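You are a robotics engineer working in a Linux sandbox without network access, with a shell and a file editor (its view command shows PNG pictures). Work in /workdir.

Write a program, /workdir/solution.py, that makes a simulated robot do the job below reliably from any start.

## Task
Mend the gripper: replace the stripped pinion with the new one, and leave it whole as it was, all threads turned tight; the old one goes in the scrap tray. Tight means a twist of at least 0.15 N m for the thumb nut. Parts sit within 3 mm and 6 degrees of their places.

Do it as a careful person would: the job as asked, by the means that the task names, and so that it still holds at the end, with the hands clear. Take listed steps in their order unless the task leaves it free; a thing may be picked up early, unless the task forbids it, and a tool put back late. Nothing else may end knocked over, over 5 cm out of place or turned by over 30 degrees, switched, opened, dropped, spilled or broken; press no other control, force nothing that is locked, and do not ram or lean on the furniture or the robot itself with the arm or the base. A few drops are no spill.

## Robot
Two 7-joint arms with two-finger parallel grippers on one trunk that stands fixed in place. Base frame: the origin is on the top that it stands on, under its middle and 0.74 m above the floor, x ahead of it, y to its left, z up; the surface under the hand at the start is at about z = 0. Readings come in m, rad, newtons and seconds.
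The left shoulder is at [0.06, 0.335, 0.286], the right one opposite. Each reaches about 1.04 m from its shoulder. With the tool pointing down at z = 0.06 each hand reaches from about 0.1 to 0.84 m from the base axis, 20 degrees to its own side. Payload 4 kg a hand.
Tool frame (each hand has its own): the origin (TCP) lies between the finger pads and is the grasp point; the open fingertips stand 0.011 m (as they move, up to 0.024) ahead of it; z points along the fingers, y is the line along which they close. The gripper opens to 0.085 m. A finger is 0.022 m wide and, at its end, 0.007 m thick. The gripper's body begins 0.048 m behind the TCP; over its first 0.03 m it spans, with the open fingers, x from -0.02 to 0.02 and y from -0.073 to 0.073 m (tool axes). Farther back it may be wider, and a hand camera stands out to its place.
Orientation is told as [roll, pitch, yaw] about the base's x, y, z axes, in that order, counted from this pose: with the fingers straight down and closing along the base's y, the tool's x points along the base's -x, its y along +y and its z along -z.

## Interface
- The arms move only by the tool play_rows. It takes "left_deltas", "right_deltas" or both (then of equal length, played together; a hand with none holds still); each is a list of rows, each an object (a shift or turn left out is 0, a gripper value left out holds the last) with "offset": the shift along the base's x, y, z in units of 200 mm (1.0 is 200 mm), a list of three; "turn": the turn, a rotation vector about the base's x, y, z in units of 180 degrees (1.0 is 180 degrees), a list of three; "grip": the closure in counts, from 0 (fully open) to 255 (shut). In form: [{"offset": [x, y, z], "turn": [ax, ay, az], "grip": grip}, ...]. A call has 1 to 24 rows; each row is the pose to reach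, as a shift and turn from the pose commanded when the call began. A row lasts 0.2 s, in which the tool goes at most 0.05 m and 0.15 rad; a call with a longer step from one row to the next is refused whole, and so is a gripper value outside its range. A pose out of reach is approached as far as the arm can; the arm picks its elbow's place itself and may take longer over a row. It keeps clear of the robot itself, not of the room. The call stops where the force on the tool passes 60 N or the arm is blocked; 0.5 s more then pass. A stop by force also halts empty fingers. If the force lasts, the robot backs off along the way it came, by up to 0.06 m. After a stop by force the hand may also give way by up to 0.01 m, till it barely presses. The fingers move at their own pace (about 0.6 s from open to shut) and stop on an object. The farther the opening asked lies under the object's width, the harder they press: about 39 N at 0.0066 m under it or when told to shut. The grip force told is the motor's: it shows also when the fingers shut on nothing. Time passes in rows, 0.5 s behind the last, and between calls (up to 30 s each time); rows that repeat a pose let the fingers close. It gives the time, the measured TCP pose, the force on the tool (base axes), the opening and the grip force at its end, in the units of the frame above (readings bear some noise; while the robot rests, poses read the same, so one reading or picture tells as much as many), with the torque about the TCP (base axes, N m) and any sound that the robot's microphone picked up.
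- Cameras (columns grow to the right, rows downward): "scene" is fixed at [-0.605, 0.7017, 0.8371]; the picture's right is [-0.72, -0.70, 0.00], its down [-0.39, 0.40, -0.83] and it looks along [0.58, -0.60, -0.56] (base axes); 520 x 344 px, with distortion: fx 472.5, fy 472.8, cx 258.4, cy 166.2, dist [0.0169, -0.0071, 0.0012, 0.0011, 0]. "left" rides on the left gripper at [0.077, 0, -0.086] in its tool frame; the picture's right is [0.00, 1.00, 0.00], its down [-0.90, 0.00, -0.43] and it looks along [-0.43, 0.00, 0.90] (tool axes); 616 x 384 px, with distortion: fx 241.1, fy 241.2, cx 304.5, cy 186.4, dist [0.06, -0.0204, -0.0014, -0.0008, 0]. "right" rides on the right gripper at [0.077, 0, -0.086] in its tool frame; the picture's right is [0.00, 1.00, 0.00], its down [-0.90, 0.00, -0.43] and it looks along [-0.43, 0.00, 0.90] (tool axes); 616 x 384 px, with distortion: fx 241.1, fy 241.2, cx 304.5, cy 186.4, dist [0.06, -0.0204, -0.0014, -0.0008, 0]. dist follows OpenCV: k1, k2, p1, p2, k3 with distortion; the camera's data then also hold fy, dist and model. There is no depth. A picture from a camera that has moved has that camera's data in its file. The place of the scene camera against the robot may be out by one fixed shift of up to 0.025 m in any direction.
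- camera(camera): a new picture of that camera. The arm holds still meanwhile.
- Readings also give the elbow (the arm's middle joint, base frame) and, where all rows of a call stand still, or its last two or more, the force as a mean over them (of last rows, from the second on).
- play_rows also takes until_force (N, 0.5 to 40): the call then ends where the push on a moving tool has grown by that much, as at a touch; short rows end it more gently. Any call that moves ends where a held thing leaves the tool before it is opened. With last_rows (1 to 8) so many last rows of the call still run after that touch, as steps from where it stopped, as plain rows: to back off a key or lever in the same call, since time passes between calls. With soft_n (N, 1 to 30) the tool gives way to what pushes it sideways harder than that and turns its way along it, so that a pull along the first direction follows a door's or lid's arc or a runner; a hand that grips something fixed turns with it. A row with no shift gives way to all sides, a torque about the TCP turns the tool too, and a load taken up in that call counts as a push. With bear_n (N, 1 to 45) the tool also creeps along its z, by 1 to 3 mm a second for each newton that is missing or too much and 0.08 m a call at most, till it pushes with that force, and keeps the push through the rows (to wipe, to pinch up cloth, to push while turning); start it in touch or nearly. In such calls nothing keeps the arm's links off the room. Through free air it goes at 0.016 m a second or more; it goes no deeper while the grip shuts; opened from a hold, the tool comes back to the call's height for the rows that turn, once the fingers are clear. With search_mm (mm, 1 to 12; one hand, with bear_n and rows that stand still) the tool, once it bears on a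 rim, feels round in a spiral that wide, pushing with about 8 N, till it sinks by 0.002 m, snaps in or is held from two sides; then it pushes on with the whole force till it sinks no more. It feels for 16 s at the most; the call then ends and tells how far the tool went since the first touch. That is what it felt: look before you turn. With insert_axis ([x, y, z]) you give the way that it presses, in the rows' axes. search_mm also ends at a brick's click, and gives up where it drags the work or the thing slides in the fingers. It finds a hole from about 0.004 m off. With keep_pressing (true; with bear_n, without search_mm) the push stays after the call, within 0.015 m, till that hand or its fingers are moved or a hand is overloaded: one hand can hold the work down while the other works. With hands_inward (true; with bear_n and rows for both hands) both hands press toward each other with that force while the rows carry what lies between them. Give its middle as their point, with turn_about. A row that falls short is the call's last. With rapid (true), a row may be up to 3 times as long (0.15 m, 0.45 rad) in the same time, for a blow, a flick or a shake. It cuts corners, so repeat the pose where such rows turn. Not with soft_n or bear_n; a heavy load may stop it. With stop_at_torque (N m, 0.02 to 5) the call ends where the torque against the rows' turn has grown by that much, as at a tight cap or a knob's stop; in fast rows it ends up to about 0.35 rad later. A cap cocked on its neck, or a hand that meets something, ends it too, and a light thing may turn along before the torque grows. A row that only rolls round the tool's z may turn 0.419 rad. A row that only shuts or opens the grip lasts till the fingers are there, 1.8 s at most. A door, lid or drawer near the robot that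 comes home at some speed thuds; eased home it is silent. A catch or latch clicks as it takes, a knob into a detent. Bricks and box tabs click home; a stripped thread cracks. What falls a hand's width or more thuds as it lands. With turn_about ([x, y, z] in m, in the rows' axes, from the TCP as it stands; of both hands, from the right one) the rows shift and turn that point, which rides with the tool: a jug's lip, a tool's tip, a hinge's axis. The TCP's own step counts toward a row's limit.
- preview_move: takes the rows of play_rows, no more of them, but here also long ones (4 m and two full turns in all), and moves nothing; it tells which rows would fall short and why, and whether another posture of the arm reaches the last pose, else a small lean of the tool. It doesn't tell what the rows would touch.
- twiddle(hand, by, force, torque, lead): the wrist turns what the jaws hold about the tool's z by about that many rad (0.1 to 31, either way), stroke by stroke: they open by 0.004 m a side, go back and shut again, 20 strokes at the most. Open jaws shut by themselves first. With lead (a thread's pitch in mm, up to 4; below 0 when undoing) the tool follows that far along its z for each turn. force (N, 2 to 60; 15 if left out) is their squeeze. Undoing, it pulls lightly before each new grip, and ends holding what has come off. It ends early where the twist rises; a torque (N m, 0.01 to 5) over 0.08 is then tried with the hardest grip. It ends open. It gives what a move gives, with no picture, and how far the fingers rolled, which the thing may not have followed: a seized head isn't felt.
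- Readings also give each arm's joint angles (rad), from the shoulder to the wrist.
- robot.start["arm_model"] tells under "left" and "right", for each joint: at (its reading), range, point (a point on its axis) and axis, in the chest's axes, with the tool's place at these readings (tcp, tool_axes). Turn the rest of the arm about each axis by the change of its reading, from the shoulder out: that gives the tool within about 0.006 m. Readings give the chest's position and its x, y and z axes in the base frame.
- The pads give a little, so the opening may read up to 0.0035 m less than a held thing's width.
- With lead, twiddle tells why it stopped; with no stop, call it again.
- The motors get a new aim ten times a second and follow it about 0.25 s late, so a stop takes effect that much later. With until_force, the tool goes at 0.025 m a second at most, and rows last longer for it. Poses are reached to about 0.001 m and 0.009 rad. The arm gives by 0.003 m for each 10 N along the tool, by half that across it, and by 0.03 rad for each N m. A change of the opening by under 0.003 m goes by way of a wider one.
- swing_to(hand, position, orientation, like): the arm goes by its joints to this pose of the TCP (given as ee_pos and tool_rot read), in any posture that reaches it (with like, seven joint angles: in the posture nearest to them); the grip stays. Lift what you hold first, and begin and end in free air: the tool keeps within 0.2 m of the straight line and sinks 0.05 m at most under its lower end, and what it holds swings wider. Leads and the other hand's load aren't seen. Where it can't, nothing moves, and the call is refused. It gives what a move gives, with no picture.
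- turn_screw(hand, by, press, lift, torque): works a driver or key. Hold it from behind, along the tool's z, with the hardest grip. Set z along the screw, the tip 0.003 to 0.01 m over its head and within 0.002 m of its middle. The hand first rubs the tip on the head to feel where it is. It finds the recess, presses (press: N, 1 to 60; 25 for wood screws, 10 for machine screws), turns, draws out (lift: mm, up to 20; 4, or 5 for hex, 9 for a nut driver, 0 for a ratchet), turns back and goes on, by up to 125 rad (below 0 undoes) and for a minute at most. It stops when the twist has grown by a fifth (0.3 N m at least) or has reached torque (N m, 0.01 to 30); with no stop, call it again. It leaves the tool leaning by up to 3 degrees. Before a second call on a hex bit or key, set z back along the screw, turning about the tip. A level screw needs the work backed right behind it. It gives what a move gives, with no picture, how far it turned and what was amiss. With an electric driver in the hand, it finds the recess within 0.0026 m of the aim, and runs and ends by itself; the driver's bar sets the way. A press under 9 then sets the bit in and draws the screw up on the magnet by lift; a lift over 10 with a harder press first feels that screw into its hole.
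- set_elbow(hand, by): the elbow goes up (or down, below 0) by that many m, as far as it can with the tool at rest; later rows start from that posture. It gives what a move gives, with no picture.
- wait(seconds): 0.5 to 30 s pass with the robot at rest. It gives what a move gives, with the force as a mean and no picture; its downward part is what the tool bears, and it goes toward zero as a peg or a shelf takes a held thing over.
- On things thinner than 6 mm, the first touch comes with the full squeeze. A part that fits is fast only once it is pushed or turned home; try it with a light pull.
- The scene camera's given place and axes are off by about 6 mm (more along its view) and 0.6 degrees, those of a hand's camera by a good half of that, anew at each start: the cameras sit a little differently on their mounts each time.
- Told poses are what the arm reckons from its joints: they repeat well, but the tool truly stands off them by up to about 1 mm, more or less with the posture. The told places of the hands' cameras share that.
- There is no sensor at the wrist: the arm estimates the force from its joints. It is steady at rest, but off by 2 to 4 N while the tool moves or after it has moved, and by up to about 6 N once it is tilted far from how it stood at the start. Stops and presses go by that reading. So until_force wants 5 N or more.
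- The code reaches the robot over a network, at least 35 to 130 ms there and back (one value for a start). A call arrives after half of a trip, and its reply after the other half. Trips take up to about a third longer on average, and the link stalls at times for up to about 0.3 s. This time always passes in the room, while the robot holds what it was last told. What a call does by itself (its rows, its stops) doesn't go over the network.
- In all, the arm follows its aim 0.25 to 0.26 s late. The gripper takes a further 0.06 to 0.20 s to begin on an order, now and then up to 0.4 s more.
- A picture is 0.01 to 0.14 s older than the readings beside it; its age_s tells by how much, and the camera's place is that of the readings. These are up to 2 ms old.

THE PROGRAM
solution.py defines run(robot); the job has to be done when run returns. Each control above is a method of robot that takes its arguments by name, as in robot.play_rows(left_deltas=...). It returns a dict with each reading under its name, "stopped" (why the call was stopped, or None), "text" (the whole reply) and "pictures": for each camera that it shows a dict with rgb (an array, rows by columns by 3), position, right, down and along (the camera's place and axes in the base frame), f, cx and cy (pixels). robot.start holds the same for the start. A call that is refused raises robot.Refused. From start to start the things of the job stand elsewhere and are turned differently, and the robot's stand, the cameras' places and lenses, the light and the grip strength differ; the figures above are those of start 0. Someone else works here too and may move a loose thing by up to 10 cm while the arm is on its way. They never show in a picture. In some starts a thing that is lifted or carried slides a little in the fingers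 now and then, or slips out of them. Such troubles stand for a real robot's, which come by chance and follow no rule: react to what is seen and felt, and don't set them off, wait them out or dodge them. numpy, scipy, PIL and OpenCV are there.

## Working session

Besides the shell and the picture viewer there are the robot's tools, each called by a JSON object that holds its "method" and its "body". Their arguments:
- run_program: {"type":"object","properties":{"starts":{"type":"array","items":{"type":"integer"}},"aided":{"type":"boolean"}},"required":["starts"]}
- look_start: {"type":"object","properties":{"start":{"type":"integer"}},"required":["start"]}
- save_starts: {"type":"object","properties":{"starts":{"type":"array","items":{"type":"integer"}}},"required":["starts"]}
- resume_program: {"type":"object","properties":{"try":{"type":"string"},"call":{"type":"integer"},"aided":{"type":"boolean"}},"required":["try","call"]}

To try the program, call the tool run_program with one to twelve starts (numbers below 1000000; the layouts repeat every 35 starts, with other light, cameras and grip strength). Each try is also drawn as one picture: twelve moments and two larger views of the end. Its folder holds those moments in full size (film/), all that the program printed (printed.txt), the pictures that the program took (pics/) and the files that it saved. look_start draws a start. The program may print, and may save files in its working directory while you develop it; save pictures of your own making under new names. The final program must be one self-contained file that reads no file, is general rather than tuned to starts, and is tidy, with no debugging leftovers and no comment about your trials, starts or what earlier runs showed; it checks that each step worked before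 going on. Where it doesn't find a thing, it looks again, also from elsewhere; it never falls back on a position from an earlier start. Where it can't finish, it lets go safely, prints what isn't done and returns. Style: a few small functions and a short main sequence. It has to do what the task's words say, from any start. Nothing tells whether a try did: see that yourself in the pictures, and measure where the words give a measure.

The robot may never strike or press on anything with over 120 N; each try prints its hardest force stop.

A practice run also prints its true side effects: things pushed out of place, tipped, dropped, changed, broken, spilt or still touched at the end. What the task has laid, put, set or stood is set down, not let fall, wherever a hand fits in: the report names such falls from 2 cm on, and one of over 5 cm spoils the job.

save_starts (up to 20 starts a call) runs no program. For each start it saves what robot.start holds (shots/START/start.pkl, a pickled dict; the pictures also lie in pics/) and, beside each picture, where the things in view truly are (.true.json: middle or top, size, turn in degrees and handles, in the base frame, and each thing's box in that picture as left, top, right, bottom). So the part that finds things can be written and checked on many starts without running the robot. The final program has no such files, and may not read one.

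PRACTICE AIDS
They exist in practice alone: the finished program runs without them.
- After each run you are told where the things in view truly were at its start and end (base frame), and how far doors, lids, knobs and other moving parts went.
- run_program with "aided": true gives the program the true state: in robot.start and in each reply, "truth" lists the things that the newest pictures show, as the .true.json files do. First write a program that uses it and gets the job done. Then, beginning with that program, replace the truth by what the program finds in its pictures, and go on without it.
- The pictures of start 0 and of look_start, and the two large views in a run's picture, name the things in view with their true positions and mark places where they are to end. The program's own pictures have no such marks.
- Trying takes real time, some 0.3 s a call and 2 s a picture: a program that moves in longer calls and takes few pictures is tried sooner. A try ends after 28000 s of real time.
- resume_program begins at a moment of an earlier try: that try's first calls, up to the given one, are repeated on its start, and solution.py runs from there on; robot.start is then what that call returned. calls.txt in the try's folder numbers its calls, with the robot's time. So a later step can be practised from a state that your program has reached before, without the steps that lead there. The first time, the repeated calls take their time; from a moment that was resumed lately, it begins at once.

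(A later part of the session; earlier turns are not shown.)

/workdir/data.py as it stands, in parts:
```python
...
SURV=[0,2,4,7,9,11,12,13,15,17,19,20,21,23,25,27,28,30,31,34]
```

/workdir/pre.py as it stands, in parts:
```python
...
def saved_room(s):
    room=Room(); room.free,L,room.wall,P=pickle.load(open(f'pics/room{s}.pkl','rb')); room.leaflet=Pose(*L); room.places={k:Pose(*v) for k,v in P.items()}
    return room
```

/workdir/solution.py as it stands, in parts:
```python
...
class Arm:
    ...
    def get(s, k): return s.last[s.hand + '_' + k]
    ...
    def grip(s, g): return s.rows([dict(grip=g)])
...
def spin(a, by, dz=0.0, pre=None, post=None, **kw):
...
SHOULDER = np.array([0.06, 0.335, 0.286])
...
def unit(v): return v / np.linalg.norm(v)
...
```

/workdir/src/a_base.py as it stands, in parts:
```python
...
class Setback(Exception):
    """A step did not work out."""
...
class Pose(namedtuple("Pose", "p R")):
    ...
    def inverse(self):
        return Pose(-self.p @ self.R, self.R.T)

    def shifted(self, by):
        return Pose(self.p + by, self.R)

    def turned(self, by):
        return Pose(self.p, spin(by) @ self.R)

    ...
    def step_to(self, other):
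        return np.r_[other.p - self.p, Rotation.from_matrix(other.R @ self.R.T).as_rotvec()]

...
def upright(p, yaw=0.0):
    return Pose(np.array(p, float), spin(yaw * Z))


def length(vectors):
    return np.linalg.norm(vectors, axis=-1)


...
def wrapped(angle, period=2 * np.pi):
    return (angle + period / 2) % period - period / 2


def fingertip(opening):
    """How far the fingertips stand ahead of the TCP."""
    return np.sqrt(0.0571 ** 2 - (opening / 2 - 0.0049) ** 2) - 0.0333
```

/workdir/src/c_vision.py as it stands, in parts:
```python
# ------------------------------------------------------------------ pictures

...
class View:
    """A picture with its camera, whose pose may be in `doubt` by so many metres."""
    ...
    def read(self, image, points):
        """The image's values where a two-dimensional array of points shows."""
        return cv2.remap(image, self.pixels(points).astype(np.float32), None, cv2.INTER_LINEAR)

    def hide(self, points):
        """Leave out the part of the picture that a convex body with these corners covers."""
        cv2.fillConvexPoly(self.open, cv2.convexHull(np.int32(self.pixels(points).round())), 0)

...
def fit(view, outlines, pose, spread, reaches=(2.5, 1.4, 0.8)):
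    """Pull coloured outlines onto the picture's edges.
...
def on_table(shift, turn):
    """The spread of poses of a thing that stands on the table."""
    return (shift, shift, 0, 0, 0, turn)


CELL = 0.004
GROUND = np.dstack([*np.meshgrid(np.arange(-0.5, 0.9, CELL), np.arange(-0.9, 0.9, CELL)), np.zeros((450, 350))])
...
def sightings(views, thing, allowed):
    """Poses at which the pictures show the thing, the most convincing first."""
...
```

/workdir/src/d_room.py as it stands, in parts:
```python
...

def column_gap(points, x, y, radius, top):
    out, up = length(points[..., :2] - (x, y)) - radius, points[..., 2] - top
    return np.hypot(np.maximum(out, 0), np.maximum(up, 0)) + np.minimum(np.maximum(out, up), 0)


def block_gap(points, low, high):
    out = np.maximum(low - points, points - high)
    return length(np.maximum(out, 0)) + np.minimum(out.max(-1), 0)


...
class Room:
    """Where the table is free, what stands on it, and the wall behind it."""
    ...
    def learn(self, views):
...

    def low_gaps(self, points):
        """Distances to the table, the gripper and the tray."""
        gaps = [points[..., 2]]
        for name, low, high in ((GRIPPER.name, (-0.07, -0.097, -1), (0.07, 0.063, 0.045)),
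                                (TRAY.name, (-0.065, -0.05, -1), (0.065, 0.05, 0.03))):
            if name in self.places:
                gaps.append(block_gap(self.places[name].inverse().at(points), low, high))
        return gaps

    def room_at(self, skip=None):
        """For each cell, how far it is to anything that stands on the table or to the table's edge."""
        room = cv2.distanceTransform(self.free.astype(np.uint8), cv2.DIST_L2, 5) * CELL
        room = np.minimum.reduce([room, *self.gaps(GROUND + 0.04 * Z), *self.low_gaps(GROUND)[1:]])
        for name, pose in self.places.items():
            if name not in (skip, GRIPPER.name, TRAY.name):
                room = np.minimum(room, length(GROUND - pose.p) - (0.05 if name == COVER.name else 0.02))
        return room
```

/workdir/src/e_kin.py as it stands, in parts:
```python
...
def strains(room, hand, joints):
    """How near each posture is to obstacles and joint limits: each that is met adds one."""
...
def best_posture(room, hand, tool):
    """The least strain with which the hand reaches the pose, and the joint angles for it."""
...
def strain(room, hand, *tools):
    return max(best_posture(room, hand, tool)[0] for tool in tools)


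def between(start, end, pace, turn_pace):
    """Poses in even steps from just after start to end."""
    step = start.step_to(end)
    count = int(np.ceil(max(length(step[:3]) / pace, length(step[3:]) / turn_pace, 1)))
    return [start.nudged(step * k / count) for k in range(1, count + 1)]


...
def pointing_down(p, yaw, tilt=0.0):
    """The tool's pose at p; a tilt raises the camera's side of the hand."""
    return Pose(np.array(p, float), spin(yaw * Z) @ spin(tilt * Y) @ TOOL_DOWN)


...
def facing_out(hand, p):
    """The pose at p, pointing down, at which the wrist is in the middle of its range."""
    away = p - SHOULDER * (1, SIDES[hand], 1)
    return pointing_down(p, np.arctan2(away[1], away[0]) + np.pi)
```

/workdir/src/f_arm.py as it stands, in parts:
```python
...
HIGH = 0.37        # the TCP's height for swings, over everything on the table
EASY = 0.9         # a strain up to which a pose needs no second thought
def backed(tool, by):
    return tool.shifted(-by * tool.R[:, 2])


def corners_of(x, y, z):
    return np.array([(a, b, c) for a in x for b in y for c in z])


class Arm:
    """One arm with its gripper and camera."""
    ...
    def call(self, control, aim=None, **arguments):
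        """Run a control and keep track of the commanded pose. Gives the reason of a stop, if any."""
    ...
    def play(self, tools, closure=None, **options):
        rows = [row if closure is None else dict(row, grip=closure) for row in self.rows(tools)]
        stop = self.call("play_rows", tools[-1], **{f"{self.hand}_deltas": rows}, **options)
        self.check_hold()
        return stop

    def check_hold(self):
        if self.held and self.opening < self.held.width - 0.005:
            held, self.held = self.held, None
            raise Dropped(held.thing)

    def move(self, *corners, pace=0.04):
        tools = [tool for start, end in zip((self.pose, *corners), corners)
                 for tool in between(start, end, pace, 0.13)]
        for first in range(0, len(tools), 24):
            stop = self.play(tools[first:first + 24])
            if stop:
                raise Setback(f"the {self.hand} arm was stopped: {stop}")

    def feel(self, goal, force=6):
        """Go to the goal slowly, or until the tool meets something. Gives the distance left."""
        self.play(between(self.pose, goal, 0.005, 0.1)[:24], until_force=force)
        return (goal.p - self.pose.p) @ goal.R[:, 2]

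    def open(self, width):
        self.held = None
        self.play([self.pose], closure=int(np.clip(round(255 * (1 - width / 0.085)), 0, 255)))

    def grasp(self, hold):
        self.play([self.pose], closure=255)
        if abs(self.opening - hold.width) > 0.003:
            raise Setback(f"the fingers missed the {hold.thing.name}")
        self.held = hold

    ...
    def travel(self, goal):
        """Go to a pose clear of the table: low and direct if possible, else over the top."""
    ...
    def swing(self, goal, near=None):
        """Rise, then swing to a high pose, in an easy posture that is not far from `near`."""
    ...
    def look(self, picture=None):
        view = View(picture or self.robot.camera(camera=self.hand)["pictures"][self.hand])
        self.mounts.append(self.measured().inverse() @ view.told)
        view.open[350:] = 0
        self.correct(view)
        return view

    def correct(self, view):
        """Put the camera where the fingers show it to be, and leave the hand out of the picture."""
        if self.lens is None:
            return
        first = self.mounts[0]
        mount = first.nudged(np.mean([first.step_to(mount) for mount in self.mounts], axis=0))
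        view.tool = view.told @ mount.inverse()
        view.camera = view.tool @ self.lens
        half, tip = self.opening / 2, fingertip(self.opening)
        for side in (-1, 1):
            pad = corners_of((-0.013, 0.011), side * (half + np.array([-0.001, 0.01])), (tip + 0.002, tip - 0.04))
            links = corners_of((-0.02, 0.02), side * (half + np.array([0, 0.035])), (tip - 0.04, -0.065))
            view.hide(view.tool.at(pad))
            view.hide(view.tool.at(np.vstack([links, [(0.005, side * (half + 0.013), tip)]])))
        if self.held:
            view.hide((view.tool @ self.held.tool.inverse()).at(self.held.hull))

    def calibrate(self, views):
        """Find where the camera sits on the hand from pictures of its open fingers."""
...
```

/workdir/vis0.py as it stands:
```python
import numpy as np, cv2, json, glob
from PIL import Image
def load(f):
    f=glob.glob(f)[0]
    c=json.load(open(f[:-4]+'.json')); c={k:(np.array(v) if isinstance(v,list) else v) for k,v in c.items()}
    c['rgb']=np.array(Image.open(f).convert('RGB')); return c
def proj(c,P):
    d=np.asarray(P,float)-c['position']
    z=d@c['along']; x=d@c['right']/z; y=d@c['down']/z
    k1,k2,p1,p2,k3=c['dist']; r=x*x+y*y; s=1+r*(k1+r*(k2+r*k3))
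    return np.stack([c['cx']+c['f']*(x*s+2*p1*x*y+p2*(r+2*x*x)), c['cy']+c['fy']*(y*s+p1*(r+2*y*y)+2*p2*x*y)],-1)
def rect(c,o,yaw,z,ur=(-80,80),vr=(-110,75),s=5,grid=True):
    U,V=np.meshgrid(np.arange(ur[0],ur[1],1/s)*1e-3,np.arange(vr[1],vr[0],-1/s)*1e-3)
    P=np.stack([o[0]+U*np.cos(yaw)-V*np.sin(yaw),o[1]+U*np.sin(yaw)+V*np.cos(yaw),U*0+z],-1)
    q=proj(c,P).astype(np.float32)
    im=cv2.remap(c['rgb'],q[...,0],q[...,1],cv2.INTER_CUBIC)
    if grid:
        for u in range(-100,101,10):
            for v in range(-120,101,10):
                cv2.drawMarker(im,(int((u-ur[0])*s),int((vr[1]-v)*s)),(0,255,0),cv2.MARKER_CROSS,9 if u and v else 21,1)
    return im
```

View /workdir/pics/a.png

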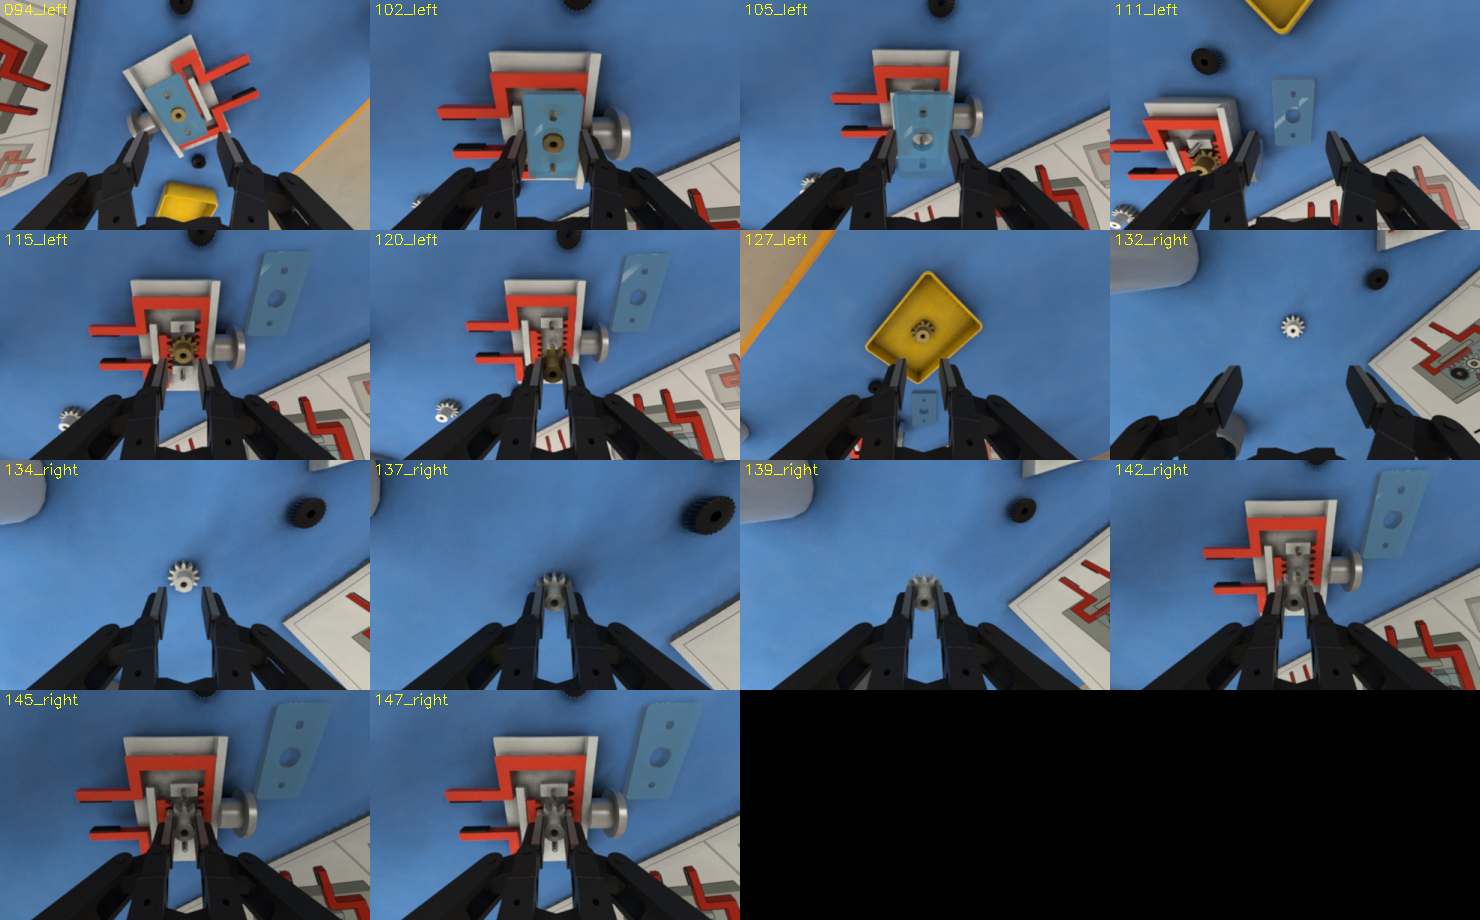

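```bash
cd /workdir && cat > src/g_plan.py <<'EOF'
# ------------------------------------------------------------------ choosing hand, grip and place

CARRY = 0.06       # how high over the table a part is carried, just clear of the gripper
ANY_TURN = np.arange(12) * np.pi / 6
TILTS = (0.0, 0.25, -0.25, 0.5, -0.5, 0.75, 1.0)

# A way to hold a thing: the tool's pose in the thing's frame, and its tilt.
Hold = namedtuple("Hold", "thing tool tilt")
# A place for a thing, with the turns about the upright that are as good.
Site = namedtuple("Site", "pose turns")
# Who moves a thing, held how, from which pose to which.
Plan = namedtuple("Plan", "cost hand hold source goal")


def hold_of(thing, yaw=0.0, tilt=0.0):
    corner = -np.clip(tilt / 0.5, -1, 1) * 0.007
    tool = pointing_down(Z * (thing.grip.tips + (0.0105 - abs(corner)) * abs(np.sin(tilt))), yaw, tilt)
    return Hold(thing, tool.shifted(-tool.R @ (corner, 0, fingertip(thing.grip.width))), tilt)


def site_of(thing, pose):
    """Where a part lies, with the turns that change nothing about it."""
    return Site(pose, [0.0] if thing is COVER else ANY_TURN)


def seat_of(room, thing):
    turns = {COVER.name: [0.0]}.get(thing.name, ANY_TURN if thing in NUTS else ANY_TURN[[0, 6]])
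    return Site(room.places[GRIPPER.name] @ upright(thing.seat), turns)


def pinch(room, hold, tool):
    """How near the open fingers come to whatever lies round the part."""
    reach, tip = hold.thing.grip.opening / 2 + 0.004, fingertip(hold.thing.grip.opening)
    points = tool.at(corners_of((-0.007, 0.007), (-reach, reach), [tip]))
    return np.exp(min(-(room.clutter_gaps(points, hold.thing.name).min() - 0.004) / 0.002, 2))


def ease(room, site, options):
    """For each hand and hold: the least strain at the site, and the thing's pose that goes with it."""
    def cost(hand, hold, pose):
        tool = pose @ hold.tool
        refused = sum(hand == h and length(tool.step_to(other) / np.repeat([0.12, 0.4], 3)) < 1
                      for h, other in room.refused)
        cramped = pinch(room, hold, tool) if pose.p[2] < 0.002 else 0
        return strain(room, hand, tool, backed(tool, 0.07)) + 0.4 * abs(hold.tilt) + 2 * refused + cramped

    poses = [site.pose.turned(turn * Z) for turn in site.turns]
    return [min(((cost(hand, hold, pose), pose) for pose in poses), key=cost_of) for hand, hold in options]


def plans(room, thing, source, goals, tilts=TILTS, hands=tuple(SIDES)):
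    """For each goal, the best way to move the thing there from its source."""
    options = [(hand, hold_of(thing, yaw, tilt)) for hand in hands for tilt in tilts
               for yaw in ((0, np.pi) if thing is COVER else (0,))]
    starts = sorted(zip(ease(room, source, options), options), key=lambda pair: pair[0][0])[:6]
    starts, options = zip(*starts)
    return [min((Plan(max(start[0], end[0]) + 0.2 * (start[0] + end[0]), *option, start[1], end[1])
                 for option, start, end in zip(options, starts, ease(room, goal, options))), key=cost_of)
            for goal in goals]


def cost_of(option):
    return option[0]


def resting_places(room, thing, hand, most=5):
    """Free places near the gripper at which that hand works easily, the best first."""
    places, space = GROUND[::4, ::4].reshape(-1, 3), room.room_at(thing.name)[::4, ::4].ravel() - thing.radius
    cost = np.exp(-np.maximum(space - 0.01, -0.04) / 0.011) + 5 * length(places - room.places[GRIPPER.name].p)
    near = np.argsort(cost)[:200]
    places, cost = places[near], cost[near]
    cost += [min(strain(room, hand, facing_out(hand, p + 0.04 * Z).turned(turn * Z)) for turn in (0, -1.2, 1.2))
             for p in places]
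    found = []
    for place in places[np.argsort(cost)]:
        if len(found) < most and all(length(place - site.pose.p) > 0.05 for site in found):
            found.append(Site(upright(place, room.places[GRIPPER.name].yaw), ANY_TURN))
    return found


def best_plan(options, source):
    """The plan of least strain, where a short way counts too."""
    return min(options, key=lambda plan: plan.cost + 2 * length(plan.goal.p - source.p))


def look_pose(gripper, turn):
    """From here the hand's camera sees the whole gripper, and the fingers close across its cover."""
    tool = gripper @ pointing_down(0.115 * Z, turn)
    return tool.shifted(-0.033 * tool.R[:, 0])


def stance(room, hand):
    """The strain of working on the gripper with this hand, and from which of its two ends."""
    gripper = room.places[GRIPPER.name]
    return min((strain(room, hand, look_pose(gripper, turn), gripper @ pointing_down(0.055 * Z, turn))
                + max(sweep(room, hand, gripper.at(nut.seat) + 0.028 * Z)[0] for nut in NUTS), turn)
               for turn in (0.0, np.pi))


def sweep(room, hand, place):
    """The strain of the easiest half turn of the wrist at this place, and the yaw of its middle."""
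    yaws = np.arange(16) * np.pi / 8
    each = np.array([strain(room, hand, pointing_down(place, yaw)) for yaw in yaws])
    worst = np.max([np.roll(each, k) for k in range(-4, 5)], axis=0)
    return worst.min(), yaws[worst.argmin()]


def rest_pose(room, hand, joints):
    """Where an idle arm waits: out to its side, as far as the room allows."""
    def cost(azimuth):
        tool = out_at(azimuth)
        there, posture = best_posture(room, hand, tool)
        way = strains(room, hand, np.linspace(joints, posture, 12)).max()
        return there + way + 0.5 * abs(azimuth - np.pi / 2)

    def out_at(azimuth):
        place = SHOULDER * (1, 1, 0) + 0.28 * spin(azimuth * Z) @ X + 0.42 * Z
        return facing_out(hand, place * (1, SIDES[hand], 1))
    return out_at(min(np.arange(-1.2, 2.5, 0.2), key=cost))


EOF
python3 - <<'EOF'
s=open('/workdir/src/d_room.py').read()
i=s.index('    def low_gaps')
s=s[:i]+'''    def low_gaps(self, points):
        """Distances to the table, the gripper and the tray."""
        gaps = [points[..., 2]]
        for name, blocks in BLOCKS.items():
            if name in self.places:
                local = self.places[name].inverse().at(points)
                gaps.append(np.minimum.reduce([block_gap(local, *block) for block in blocks]))
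        return gaps

    def clutter_gaps(self, points, skip):
        """Distances to all that is known to stand on the table, but for the part named."""
        gaps = [*self.gaps(points), *self.low_gaps(points)[1:]]
        for name, pose in self.places.items():
            if name != skip and THINGS[name].grip:
                size = np.array(THINGS[name].grip.size)
                gaps.append(block_gap(pose.inverse().at(points), -size, size))
        return np.minimum.reduce(gaps)

    def room_at(self, skip):
        """For each cell, how far it is to anything that stands on the table or to the table's edge."""
        room = cv2.distanceTransform(self.free.astype(np.uint8), cv2.DIST_L2, 5) * CELL
        return np.minimum.reduce([room, *self.gaps(GROUND + 0.04 * Z), self.clutter_gaps(GROUND, skip)])

    def possible(self, thing):
        """The cells at which the thing may stand."""
        if thing.grip:
            return self.clutter_gaps(GROUND + 0.005 * Z, thing.name) > 0.006
        return np.minimum.reduce(self.gaps(GROUND + 0.015 * Z)) > 0.02


'''
s=s.replace('''def column_gap''','''# Opposite corners of blocks that cover the gripper and the tray.
BLOCKS = {GRIPPER.name: [((-0.07, -0.05, -1), (0.07, 0.034, 0.031)), ((-0.043, -0.023, 0), (0.043, 0.023, 0.054)),
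                         ((-0.027, -0.097, -1), (0.027, 0, 0.03)), ((-0.025, 0, -1), (0.025, 0.063, 0.05))],
          TRAY.name: [((-0.065, -0.05, -1), (0.065, 0.05, 0.03))]}


def column_gap''',1)
open('/workdir/src/d_room.py','w').write(s)

s=open('/workdir/src/f_arm.py').read()
s=s.replace("self.held.width - 0.005","self.held.thing.grip.width - 0.005").replace("abs(self.opening - hold.width)","abs(self.opening - hold.thing.grip.width)")
s=s.replace('''            view.hide((view.tool @ self.held.tool.inverse()).at(self.held.hull))
''','''            x, y, z = np.array(self.held.thing.grip.size) + 0.002
            view.hide((view.tool @ self.held.tool.inverse()).at(corners_of((-x, x), (-y, y), (-0.002, z))))
''')
s=s.replace('''        self.play(between(self.pose, goal, 0.005, 0.1)[:24], until_force=force)
        return (goal.p - self.pose.p) @ goal.R[:, 2]
''','''        way = unit(goal.p - self.pose.p)
        self.play(between(self.pose, goal, 0.005, 0.1)[:24], until_force=force)
        return (goal.p - self.pose.p) @ way
''')
open('/workdir/src/f_arm.py','w').write(s)

s=open('/workdir/src/c_vision.py').read()
s+='''def pin_down(view, thing, pose):
    """The exact pose of a thing that stands about there, or None if the picture does not show it."""
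    turn = min(thing.period / 2, 0.1 if thing.period > 1 else 1)
    pose, share = fit(view, thing.fine, pose, on_table(0.005, turn))
    return pose if share > 0.7 else None


def spot(view, thing, guess, allowed):
    """The thing's pose in a close picture, where it was thought to be or not far from there."""
    pose = pin_down(view, thing, guess)
    if pose is None:
        others = sightings([view], thing, allowed * (length(GROUND - guess.p) < 0.2))
        pose = next(filter(None, (pin_down(view, thing, other) for other in others)), None)
    if pose and thing.period:
        pose = upright(pose.p, guess.yaw + wrapped(pose.yaw - guess.yaw, thing.period))
    return pose


'''
open('/workdir/src/c_vision.py','w').write(s)
EOF
cat > src/h_bench.py <<'EOF'
# ------------------------------------------------------------------ finding and moving things

class Bench:
    """The two arms, and what they know of the things on the table."""

    def __init__(self, robot):
        self.robot, self.room = robot, Room()
        self.places = self.room.places
        self.arms = {hand: Arm(robot, hand, self.room) for hand in SIDES}
        self.parked, self.views, self.blanks = set(), [], []
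        self.fitter = self.end = None

    def use(self, hand):
        """That arm, with the other one out of its way."""
        for other in self.arms.values():
            if other.hand != hand and other.hand not in self.parked:
                other.swing(rest_pose(self.room, other.hand, other.joints))
                self.parked.add(other.hand)
        self.parked.discard(hand)
        return self.arms[hand]

    def scene(self):
        return View(self.robot.camera(camera="scene")["pictures"]["scene"], doubt=0.01)

    def survey(self):
        """Look over the table with every camera, and choose the hand that works on the gripper."""
        arms = sorted(self.arms.values(), key=lambda arm: SIDES[arm.hand] * arm.pose.p[1])
        views = {arm: [arm.look(self.robot.start["pictures"][arm.hand])] for arm in arms}
        for arm in arms:
            arm.move(arm.pose.shifted(max(HIGH - arm.pose.p[2], 0) * Z))
        for x, y, z, tilt in (0.30, 0.19, 0.40, 0.0), (0.14, 0.17, 0.42, -0.15):
            for arm in arms:
                arm.swing(pointing_down((x, SIDES[arm.hand] * y, z), np.pi, tilt))
                views[arm].append(arm.look())
        for arm in arms:
            arm.calibrate(views[arm])
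            self.views += views[arm]
        self.views += [View(self.robot.start["pictures"]["scene"], doubt=0.01), self.scene()]
        for thing in GRIPPER, TRAY, NEW_PINION:
            self.find(thing)
            self.room.learn(self.views)
        _, self.end, self.fitter = min((*stance(self.room, hand), hand) for hand in SIDES)

    def find(self, thing):
        """Take the thing to be where the wide pictures show it, and look round further until they do."""
        self.places.pop(thing.name, None)
        allowed = self.room.possible(thing)
        for name, place in self.blanks:
            allowed &= (name != thing.name) | (length(GROUND - place) > 0.03)
        for _ in self.look_round():
            for pose in sightings(self.views, thing, allowed):
                self.places[thing.name] = pose
                return
        raise Setback(f"the {thing.name} was not found")

    def look_round(self):
        yield
        for azimuth in -0.9, 0.0, -1.9, 0.9, -2.6:
            for hand, side in SIDES.items():
                place = (SHOULDER * (1, 1, 0) + 0.26 * spin(azimuth * Z) @ X + 0.42 * Z) * (1, side, 1)
                if strain(self.room, hand, facing_out(hand, place)) < EASY:
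                    self.use(hand).swing(facing_out(hand, place))
                    self.views = [self.arms[hand].look(), self.scene()]
                    self.room.learn(self.views)
                    yield

    def sight(self, arm, thing):
        """Note where the hand's camera shows the thing now. Gives how far that is from where it was."""
        view, was = arm.look(), self.places[thing.name]
        pose = spot(view, thing, was, self.room.possible(thing))
        if pose is None:
            self.blanks.append((thing.name, was.p))
            self.find(thing)
            return np.inf
        self.places[thing.name] = pose
        self.room.learn([view])
        return length(pose.p - was.p)

    def inspect(self):
        """Bring the working hand over the gripper and see exactly how that stands."""
        for _ in range(5):
            arm = self.use(self.fitter)
            arm.travel(look_pose(self.places[GRIPPER.name], self.end))
            if self.sight(arm, GRIPPER) < 0.012:
                return arm
        raise Setback("the gripper could not be made out")

    def fetch(self, thing, goals, **limits):
        """Pick a part up from the table in a way that suits one of the goals. Gives the plan."""
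        for _ in range(5):
            pose = self.places[thing.name]
            plan = best_plan(plans(self.room, thing, site_of(thing, pose), goals, **limits), pose)
            arm, turn = self.use(plan.hand), pose.inverse() @ plan.source

            def tool():
                return self.places[thing.name] @ turn @ plan.hold.tool
            arm.open(thing.grip.opening)
            arm.travel(backed(tool(), 0.08))
            if self.sight(arm, thing) < 0.025:
                arm.move(backed(tool(), 0.045))
                if self.sight(arm, thing) < 0.005:
                    self.pick(arm, plan.hold, tool())
                    return plan
                arm.move(backed(arm.pose, 0.035))
        raise Setback(f"the {thing.name} could not be made out")

    def pick(self, arm, hold, tool):
        arm.move(backed(tool, 0.03))
        if arm.feel(tool) > 0.003:
            raise Setback(f"something is in the way of the {hold.thing.name}")
        arm.grasp(hold)
        self.lift(arm)

    def lift(self, arm):
        self.places.pop(arm.held.thing.name, None)
        height = (arm.pose @ arm.held.tool.inverse()).p[2]
        arm.move(arm.pose.shifted((CARRY - height) * Z), pace=0.006 if height > 0.01 else 0.02)

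    def set_down(self, arm, pose):
        thing, tool = arm.held.thing, pose @ arm.held.tool
        arm.travel(tool.shifted((CARRY - pose.p[2]) * Z))
        arm.move(tool.shifted(0.028 * Z))
        if arm.feel(tool.shifted(-0.004 * Z)) > 0.008:
            raise Setback(f"something is in the way of the {thing.name}")
        self.let_go(arm, 0.012)
        self.places[thing.name] = pose

    def let_go(self, arm, by):
        arm.open(arm.held.thing.grip.width + by)
        arm.move(backed(arm.pose, 0.06), pace=0.02)

    def shift(self, thing, goals):
        plan = self.fetch(thing, goals)
        self.set_down(self.arms[plan.hand], plan.goal)


EOF
cat > src/i_job.py <<'EOF'
# ------------------------------------------------------------------ the steps of the job

def put_aside(bench, arm, goals=None):
    """Set the held part down at the easiest of some places, by default on the table nearby."""
    goals = goals or resting_places(bench.room, arm.held.thing, arm.hand)
    options = [ease(bench.room, goal, [(arm.hand, arm.held)])[0] for goal in goals]
    bench.set_down(arm, min(options, key=lambda pair: pair[0] + 0.15 * length(arm.pose.step_to(
        pair[1] @ arm.held.tool) * np.repeat([14, 1], 3)))[1])


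def over_stud(bench, nut, turn):
    """The tool's pose on the nut from which the wrist can best make its strokes."""
    place = bench.places[GRIPPER.name].at(nut.seat) + hold_of(nut).tool.p
    return pointing_down(place, sweep(bench.room, bench.fitter, place)[1] + turn)


def unscrew(bench, nut):
    arm = bench.inspect()
    tool = over_stud(bench, nut, -np.pi / 2)
    arm.open(0.036)
    arm.travel(backed(tool, 0.03))
    if arm.feel(tool) > 0.003:
        raise Setback(f"something is in the way of the {nut.name}")
    for _ in range(8):
        if "come off" in arm.call("twiddle", hand=arm.hand, by=-31, force=20, lead=-1):
            arm.grasp(hold_of(nut))
            bench.lift(arm)
            return put_aside(bench, arm)
    raise Setback(f"the {nut.name} does not come off")


def lift_out(bench, thing, opening):
    arm = bench.inspect()
    hold = hold_of(thing, bench.end)
    arm.open(opening)
    bench.pick(arm, hold, seat_of(bench.room, thing).pose @ hold.tool)
    return arm


def remove_cover(bench):
    put_aside(bench, lift_out(bench, COVER, 0.052))


def tray_site(bench):
    return Site(upright(bench.places[TRAY.name].p + 0.004 * Z), ANY_TURN)


def scrap_pinion(bench):
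    room, tray = bench.room, tray_site(bench)
    arm = lift_out(bench, OLD_PINION, 0.028)
    if ease(room, tray, [(arm.hand, arm.held)])[0][0] > EASY:
        onward = {plans(room, OLD_PINION, site, [tray])[0].cost: site
                  for site in resting_places(room, OLD_PINION, arm.hand, 8)}
        put_aside(bench, arm, [site for cost, site in onward.items() if cost < min(onward) + 0.3])
        arm = bench.arms[bench.fetch(OLD_PINION, [tray]).hand]
    for _ in range(4):
        pose = ease(room, tray_site(bench), [(arm.hand, arm.held)])[0][1]
        arm.travel((pose @ arm.held.tool).shifted(0.08 * Z))
        if bench.sight(arm, TRAY) < 0.02:
            return bench.set_down(arm, upright(tray_site(bench).pose.p, pose.yaw))
    raise Setback("the tray could not be made out")


def bring(bench, thing):
    """Take a part in the working hand and hold it over the gripper."""
    room, limits = bench.room, dict(tilts=[0.0], hands=[bench.fitter])
    for _ in range(2):
        source = site_of(thing, bench.places[thing.name])
        direct = plans(room, thing, source, [seat_of(room, thing)], **limits)[0].cost
        if direct > 1.4 * EASY:
            stages = resting_places(room, thing, bench.fitter)
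            if min(plans(room, thing, source, stages), key=cost_of).cost < direct - 0.3:
                bench.shift(thing, stages)
    plan = bench.fetch(thing, [seat_of(room, thing)], **limits)
    bench.arms[plan.hand].look()
    turn = seat_of(room, thing).pose.inverse() @ plan.goal
    arm = bench.inspect()
    return arm, seat_of(room, thing).pose @ turn @ plan.hold.tool


def insert(bench, thing, opening):
    arm, tool = bring(bench, thing)
    arm.travel(tool.shifted(0.025 * Z))
    arm.look()
    if arm.feel(tool.shifted(-0.003 * Z)) > 0.006:
        arm.play([arm.pose] * 4, bear_n=8)
    for angle in (0.1, 0.2) if thing is NEW_PINION else ():
        if arm.pose.p[2] > tool.p[2] + 0.003:
            arm.play([arm.pose.turned(angle * k * Z) for k in (0.5, 1, 0.5, 0, -0.5, -1, -0.5, 0)], bear_n=6)
    if arm.pose.p[2] > tool.p[2] + 0.003:
        arm.play([arm.pose] * 3, bear_n=8, search_mm=3)
    if arm.pose.p[2] > tool.p[2] + 0.003:
        raise Setback(f"the {thing.name} does not go in")
    arm.move(arm.pose.shifted(0.0008 * Z))
    bench.let_go(arm, opening - thing.grip.width)


def screw_on(bench, nut):
    arm, _ = bring(bench, nut)
    tool = over_stud(bench, nut, np.pi / 2)
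    arm.travel(tool.shifted(0.022 * Z))
    arm.look()
    arm.feel(tool.shifted(0.004 * Z), force=5)
    arm.held = None
    for _ in range(8):
        if arm.call("twiddle", hand=arm.hand, by=31, force=15, lead=1):
            break
    else:
        raise Setback(f"the {nut.name} does not come tight")
    tighten(bench, nut)


def tighten(bench, nut):
    arm = bench.arms[bench.fitter]
    arm.move(backed(arm.pose, 0.03), pace=0.02)
    bench.inspect()
    tool = over_stud(bench, nut, 0.6)
    arm.open(0.036)
    arm.travel(backed(tool, 0.03))
    arm.feel(tool)
    arm.grasp(hold_of(nut))
    arm.play([arm.pose] * 5, bear_n=15)
    arm.play([arm.pose.turned(-0.04 * k * Z) for k in range(1, 25)], bear_n=15, stop_at_torque=0.35)
    bench.let_go(arm, 0.012)


STEPS = [("look over the table", Bench.survey),
         *[(f"take off the {nut.name}", unscrew, nut) for nut in NUTS],
         ("take off the cover", remove_cover),
         ("put the old pinion in the scrap tray", scrap_pinion),
         ("fit the new pinion", insert, NEW_PINION, 0.028),
         ("put the cover back", insert, COVER, 0.052),
         *[(f"screw on the {nut.name}", screw_on, nut) for nut in NUTS],
         ("look at the work", Bench.inspect)]


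def run(robot):
    bench = Bench(robot)
    for name, step, *arguments in STEPS:
        note(bench, name)
        try:
            step(bench, *arguments)
        except Setback as setback:
            print("not done:", name, "-", setback)
            return
EOF
cat > src/z_debug.py <<'EOF'


# ---- development only
import pickle, time, traceback, sys
_LOG = open('log.txt', 'w'); _SHOTS = []; _T = {}; _STATE = {'step': '', 't': 0, 'n': 0}
def log(*a):
    print(*a, file=_LOG); _LOG.flush()
def note(bench, name):
    _STATE['step'] = name; _STATE['bench'] = bench
    log(f"==== {name} t={_STATE['t']} cpu={time.process_time():.0f} fitter={bench.fitter}")
def _fmt(t):
    c = t.get('centre') or t.get('top')
    return f"{t['name'][:8]}{c} y{t['yaw']:.0f}" + (f" T{t['tilt']}" if t.get('tilt') else '')
class _Robot:
    def __init__(s, r): s._r = r; s.start = r.start; s.Refused = r.Refused
    def __getattr__(s, name):
        f = getattr(s._r, name)
        def g(**k):
            try: r = f(**k)
            except s._r.Refused as e:
                log('  REFUSED', name, str(e)[:300]); raise
            _STATE['n'] += 1
            _STATE['t'] = r.get('time', _STATE['t'])
            if name == 'camera':
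                _STATE['truth'] = r.get('truth'); _STATE['pic'] = r['pictures'][k['camera']]
                log(f"  #{_STATE['n']} pic {k['camera']}", *[_fmt(t) for t in r.get('truth', []) if t['name'] not in ('leaflet', 'calculator', 'hex key set', 'safety goggles') and 'centre' in t])
            elif name == 'preview_move':
                bad = [v for kk, v in r.items() if 'fall short' in kk]
                if bad: log('  preview short', str(bad)[:200])
            else:
                h = k.get('hand') or ('left' if 'left_deltas' in k else 'right')
                opts = {a: b for a, b in k.items() if a not in ('left_deltas', 'right_deltas', 'hand', 'position', 'orientation', 'like')}
                ex = {a: b for a, b in r.items() if not a.startswith(('left_', 'right_', 'chest')) and a not in ('text', 'truth', 'pictures', 'time') and b is not None and 'joints allow' not in a}
                log(f"  #{_STATE['n']} t{r['time']} {name[:5]} {h[0]} {opts or ''} p{r[h+'_ee_pos']} r{r[h+'_tool_rot']} w{r[h+'_gripper_width']} F{r[h+'_contact_force']} Mz{r[h+'_moment'][2]} q7 {r[h+'_joint angles'][6]}", str(ex)[:330] if ex else '')
            return r
        return g
_look = Arm.look
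def _look2(self, picture=None):
    v = _look(self, picture)
    if picture is None:
        b = _STATE.get('bench')
        _SHOTS.append(dict(n=_STATE['n'], step=_STATE['step'], hand=self.hand, pic={**_STATE['pic']}, camera=tuple(v.camera), tool=tuple(getattr(v, 'tool', v.camera)), open=np.packbits(v.open > 0.5),
            opening=self.opening, truth=_STATE.get('truth'), held=self.held and (self.held.thing.name, tuple(self.held.tool)), places={k: tuple(p) for k, p in b.places.items()}))
    return v
Arm.look = _look2
_spot = spot
def spot(view, thing, guess, allowed, *a, **k):
    p = _spot(view, thing, guess, allowed, *a, **k)
    if _SHOTS: _SHOTS[-1]['spot'] = (thing.name, tuple(guess), p and tuple(p))
    log('     spot', thing.name, guess.p.round(4), '->', p and (p.p.round(4), round(np.degrees(p.yaw), 1)))
    return p
_run = run
def run(robot):
    try: _run(_Robot(robot))
    except Exception:
        traceback.print_exc(file=_LOG); print(traceback.format_exc()[-600:])
    log('end', _STATE['t'], 'cpu', time.process_time()); print('t', _STATE['t'], 'cpu', round(time.process_time()))
    b = _STATE['bench']
    pickle.dump(dict(shots=_SHOTS, free=np.packbits(b.room.free), leaflet=b.room.leaflet and tuple(b.room.leaflet), wall=b.room.wall), open('D.pkl', 'wb'))
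EOF
cat > build.sh <<'EOF'
#!/bin/bash
cd /workdir
if [ "$1" = final ]; then cat src/[a-y]_*.py | grep -v '^ *note(' > solution.py; else cat src/[a-z]_*.py > solution.py; fi
python3 -m py_compile solution.py && python3 -m pyflakes solution.py 2>/dev/null; wc -l solution.py
EOF
chmod +x build.sh; ./build.sh
cat > t.py <<'EOF'
from pre import *
for s in SURV:
    room=saved_room(s); t=time.time()
    c,end,h=min((*stance(room,hand),hand) for hand in SIDES)
    g=room.places['gripper']; out=[]
    for th in (*NUTS,COVER):
        goals=resting_places(room,th,h); o=[ease(room,go,[(h,hold_of(th,end))])[0] for go in goals]
        cost,p=min(o,key=lambda pr:pr[0]+2*length(pr[1].p-g.p)); room.places[th.name]=p
        out.append(f"{p.p[:2].round(2)} d{length(p.p-g.p):.2f} c{cost:.2f}")
    print(s,h,round(c,2),g.p[:2].round(2),*out,round(time.time()-t,1),list(room.places)[:3])
EOF
python3 t.py
```

```text
1227 solution.py
0 left 0.24 [ 0.2  -0.06] [ 0.22 -0.2 ] d0.14 c0.05 [ 0.28 -0.16] d0.13 c0.11 [ 0.04 -0.16] d0.19 c0.13 2.6 ['gripper', 'scrap tray', 'new pinion']
2 left 1.51 [0.28 0.46] [0.41 0.48] d0.13 c0.05 [0.4  0.56] d0.15 c0.04 [0.4  0.35] d0.16 c0.10 2.3 ['gripper', 'scrap tray', 'new pinion']
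4 left 1.07 [ 0.17 -0.06] [ 0.17 -0.21] d0.15 c0.10 [ 0.06 -0.15] d0.14 c0.15 [ 0.22 -0.29] d0.24 c0.14 2.5 ['gripper', 'scrap tray', 'new pinion']
7 right 0.24 [0.17 0.15] [0.24 0.27] d0.14 c0.06 [0.3 0.2] d0.14 c0.05 [0.3  0.04] d0.17 c0.06 2.5 ['gripper', 'scrap tray', 'new pinion']
9 left 0.44 [ 0.2  -0.22] [ 0.25 -0.32] d0.11 c0.11 [ 0.2 -0.1] d0.12 c0.08 [ 0.32 -0.08] d0.18 c0.08 2.2 ['gripper', 'scrap tray', 'new pinion']
11 right 0.43 [0.2 0.2] [0.28 0.11] d0.13 c0.06 [0.22 0.08] d0.13 c0.06 [0.14 0.08] d0.14 c0.22 2.0 ['gripper', 'scrap tray', 'new pinion']
12 left 0.3 [ 0.19 -0.07] [ 0.27 -0.18] d0.13 c0.05 [ 0.19 -0.2 ] d0.12 c0.08 [ 0.25 -0.26] d0.20 c0.05 2.6 ['gripper', 'scrap tray', 'new pinion']
13 left 0.65 [ 0.1  -0.16] [ 0.2  -0.23] d0.13 c0.11 [ 0.2  -0.07] d0.14 c0.13 [-0.05 -0.15] d0.15 c0.20 2.1 ['gripper', 'scrap tray', 'new pinion']
15 left 0.31 [ 0.17 -0.09] [ 0.2  -0.21] d0.13 c0.08 [ 0.25 -0.16] d0.11 c0.20 [ 0.3  -0.26] d0.22 c0.05 2.3 ['gripper', 'scrap tray', 'new pinion']
17 right 0.21 [0.23 0.17] [0.22 0.04] d0.12 c0.06 [0.28 0.04] d0.13 c0.06 [0.24 0.33] d0.17 c0.07 2.2 ['gripper', 'scrap tray', 'new pinion']
19 left 0.22 [ 0.21 -0.14] [ 0.22 -0.02] d0.12 c0.08 [ 0.28 -0.24] d0.13 c0.07 [ 0.3  -0.05] d0.13 c0.19 2.2 ['gripper', 'scrap tray', 'new pinion']
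20 left 0.48 [ 0.13 -0.16] [-0.08 -0.18] d0.21 c0.12 [ 0.17 -0.05] d0.12 c0.32 [-0.05 -0.26] d0.21 c0.32 2.2 ['gripper', 'scrap tray', 'new pinion']
21 right 0.45 [0.16 0.17] [0.2  0.04] d0.13 c0.08 [0.27 0.27] d0.14 c0.05 [0.2  0.35] d0.19 c0.17 2.1 ['gripper', 'scrap tray', 'new pinion']
23 left 0.21 [ 0.25 -0.18] [ 0.25 -0.05] d0.12 c0.06 [ 0.35 -0.26] d0.13 c0.05 [ 0.35 -0.04] d0.17 c0.05 2.4 ['gripper', 'scrap tray', 'new pinion']
25 right 0.44 [0.17 0.08] [0.22 0.2 ] d0.14 c0.05 [0.28 0.12] d0.12 c0.10 [0.33 0.22] d0.22 c0.04 2.4 ['gripper', 'scrap tray', 'new pinion']
27 right 0.24 [0.18 0.13] [0.28 0.06] d0.12 c0.10 [0.28 0.17] d0.11 c0.14 [0.27 0.27] d0.16 c0.05 2.3 ['gripper', 'scrap tray', 'new pinion']
28 right 0.69 [0.17 0.02] [0.22 0.16] d0.14 c0.06 [ 0.3 -0. ] d0.14 c0.08 [0.09 0.17] d0.17 c0.14 2.4 ['gripper', 'scrap tray', 'new pinion']
30 right 0.78 [0.05 0.16] [-0.08  0.2 ] d0.14 c0.12 [-0.07  0.14] d0.12 c0.21 [-0.12  0.3 ] d0.22 c0.15 2.2 ['gripper', 'scrap tray', 'new pinion']
31 right 0.2 [0.23 0.11] [0.2  0.22] d0.11 c0.09 [0.27 0.24] d0.13 c0.05 [ 0.25 -0.05] d0.16 c0.11 2.3 ['gripper', 'scrap tray', 'new pinion']
34 left 0.35 [ 0.18 -0.06] [ 0.25 -0.16] d0.12 c0.06 [ 0.17 -0.18] d0.12 c0.09 [0.28 0.06] d0.16 c0.15 2.5 ['gripper', 'scrap tray', 'new pinion']
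```

{"method": "run_program", "body": {"starts": [3,0,7,23], "aided": true}}

```text
start 3: the program ran to its end; ended at 637 s after 177 calls; force stops 0; side effects: none; picture: runs/019_start3/film.png
truly, at the start (base frame, m): gripper body middle [0.37, 0.338, 0.025], turned -116.0 degrees; short rack finger middle [0.306, 0.347, 0.025], turned -116.0 degrees; long rack finger middle [0.341, 0.374, 0.025], turned -116.0 degrees; new pinion middle [0.196, 0.199, 0.012], turned 78.0 degrees; window cover middle [0.364, 0.341, 0.036], turned -116.0 degrees; thumb nut middle [0.375, 0.365, 0.047], turned -116.0 degrees; thumb nut middle [0.352, 0.317, 0.047], turned -116.0 degrees; stripped pinion middle [0.364, 0.341, 0.032], turned -116.0 degrees; scrap tray top [0.445, 0.562, 0.004], turned -128.0 degrees; leaflet middle [0.529, 0.172, 0.133], turned -139.0 degrees; scrap tray middle [0.445, 0.562, 0.015], turned -128.0 degrees
truly, at the end (base frame, m): gripper body middle [0.366, 0.339, 0.025], turned -114.0 degrees; short rack finger middle [0.303, 0.345, 0.025], turned -114.0 degrees; long rack finger middle [0.336, 0.373, 0.025], turned -114.0 degrees; new pinion middle [0.36, 0.341, 0.032], turned 66.0 degrees; window cover middle [0.36, 0.341, 0.036], turned -114.0 degrees; thumb nut middle [0.493, 0.412, 0.007], turned 168.0 degrees; thumb nut middle [0.478, 0.348, 0.007], turned 172.0 degrees; stripped pinion middle [0.445, 0.561, 0.016], turned -150.0 degrees; scrap tray top [0.445, 0.562, 0.004], turned -128.0 degrees; leaflet middle [0.529, 0.172, 0.133], turned -139.0 degrees; scrap tray middle [0.445, 0.562, 0.015], turned -128.0 degrees; hex key set middle [0.186, -0.314, 0.014], turned 70.0 degrees
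not done: screw on the first thumb nut - swing_to was refused: it found no way there; nothing moved
t 637.0 cpu 25

start 0: the program ran to its end; ended at 252 s after 32 calls; force stops 0; side effects: none; picture: runs/019_start0/film.png
truly, at the start (base frame, m): gripper body middle [0.207, -0.061, 0.025], turned -78.0 degrees; short rack finger middle [0.151, -0.093, 0.025], turned -78.0 degrees; long rack finger middle [0.162, -0.05, 0.025], turned -78.0 degrees; new pinion middle [0.154, -0.287, 0.012], turned 72.0 degrees; window cover middle [0.2, -0.062, 0.036], turned -78.0 degrees; thumb nut middle [0.195, -0.036, 0.047], turned -78.0 degrees; thumb nut middle [0.206, -0.089, 0.047], turned -78.0 degrees; stripped pinion middle [0.2, -0.062, 0.032], turned -78.0 degrees; scrap tray top [0.02, 0.184, 0.004], turned -87.0 degrees; leaflet middle [0.46, -0.137, 0.133], turned -84.0 degrees; calculator middle [0.483, 0.45, 0.01], turned -98.0 degrees
truly, at the end (base frame, m): gripper body middle [0.206, -0.06, 0.025], turned -78.0 degrees; short rack finger middle [0.151, -0.091, 0.025], turned -78.0 degrees; long rack finger middle [0.161, -0.05, 0.025], turned -78.0 degrees; new pinion middle [0.154, -0.287, 0.012], turned 72.0 degrees; window cover middle [0.2, -0.061, 0.036], turned -78.0 degrees; thumb nut middle [0.218, -0.011, 0.169], turned -90.0 degrees; thumb nut middle [0.205, -0.088, 0.047], turned -78.0 degrees; stripped pinion middle [0.2, -0.061, 0.032], turned -78.0 degrees; scrap tray top [0.02, 0.184, 0.004], turned -87.0 degrees; leaflet middle [0.46, -0.137, 0.133], turned -84.0 degrees
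not done: take off the first thumb nut - the first thumb nut slipped out of the fingers
t 252.2 cpu 13

start 7: the program ran to its end; ended at 627 s after 173 calls; force stops 0; side effects: none; picture: runs/019_start7/film.png
truly, at the start (base frame, m): gripper body middle [0.163, 0.151, 0.025], turned 76.0 degrees; short rack finger middle [0.227, 0.155, 0.025], turned 76.0 degrees; long rack finger middle [0.198, 0.122, 0.025], turned 76.0 degrees; window cover middle [0.169, 0.149, 0.036], turned 76.0 degrees; thumb nut middle [0.163, 0.123, 0.047], turned 76.0 degrees; thumb nut middle [0.176, 0.176, 0.047], turned 76.0 degrees; stripped pinion middle [0.169, 0.149, 0.032], turned 76.0 degrees; scrap tray top [0.243, -0.083, 0.004], turned 61.0 degrees; scrap tray middle [0.243, -0.083, 0.015], turned 61.0 degrees
truly, at the end (base frame, m): gripper body middle [0.162, 0.149, 0.025], turned 79.0 degrees; short rack finger middle [0.225, 0.157, 0.025], turned 79.0 degrees; long rack finger middle [0.199, 0.122, 0.025], turned 79.0 degrees; new pinion middle [0.169, 0.148, 0.032], turned 79.0 degrees; window cover middle [0.169, 0.148, 0.036], turned 80.0 degrees; thumb nut middle [0.316, 0.108, 0.007], turned -89.0 degrees; thumb nut middle [0.3, 0.22, 0.007], turned -58.0 degrees; stripped pinion middle [0.244, -0.083, 0.016], turned 61.0 degrees; scrap tray top [0.243, -0.083, 0.004], turned 61.0 degrees; scrap tray middle [0.243, -0.083, 0.015], turned 61.0 degrees
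not done: screw on the first thumb nut - swing_to was refused: it found no way there; nothing moved
t 626.4 cpu 26

start 23: the program ran to its end; ended at 717 s after 161 calls; force stops 0; side effects: none; picture: runs/019_start23/film.png
truly, at the start (base frame, m): gripper body middle [0.242, -0.175, 0.025], turned 89.0 degrees; short rack finger middle [0.303, -0.157, 0.025], turned 89.0 degrees; long rack finger middle [0.283, -0.196, 0.025], turned 89.0 degrees; new pinion middle [0.171, -0.317, 0.012], turned 51.0 degrees; window cover middle [0.249, -0.175, 0.036], turned 89.0 degrees; thumb nut middle [0.248, -0.202, 0.047], turned 89.0 degrees; thumb nut middle [0.249, -0.148, 0.047], turned 89.0 degrees; stripped pinion middle [0.249, -0.175, 0.032], turned 89.0 degrees; scrap tray top [0.323, -0.42, 0.004], turned 112.0 degrees; scrap tray middle [0.323, -0.42, 0.015], turned 112.0 degrees
truly, at the end (base frame, m): gripper body middle [0.24, -0.174, 0.025], turned 90.0 degrees; short rack finger middle [0.3, -0.155, 0.025], turned 89.0 degrees; long rack finger middle [0.281, -0.194, 0.025], turned 89.0 degrees; new pinion middle [0.171, -0.317, 0.012], turned 51.0 degrees; window cover middle [0.348, -0.036, 0.005], turned 90.0 degrees; thumb nut middle [0.268, -0.308, 0.007], turned -17.0 degrees; thumb nut middle [0.253, -0.052, 0.007], turned 163.0 degrees; stripped pinion middle [0.349, -0.277, 0.012], turned 120.0 degrees; scrap tray top [0.323, -0.42, 0.004], turned 112.0 degrees
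not done: put the old pinion in the scrap tray - the old pinion could not be made out
t 717.1 cpu 29
```

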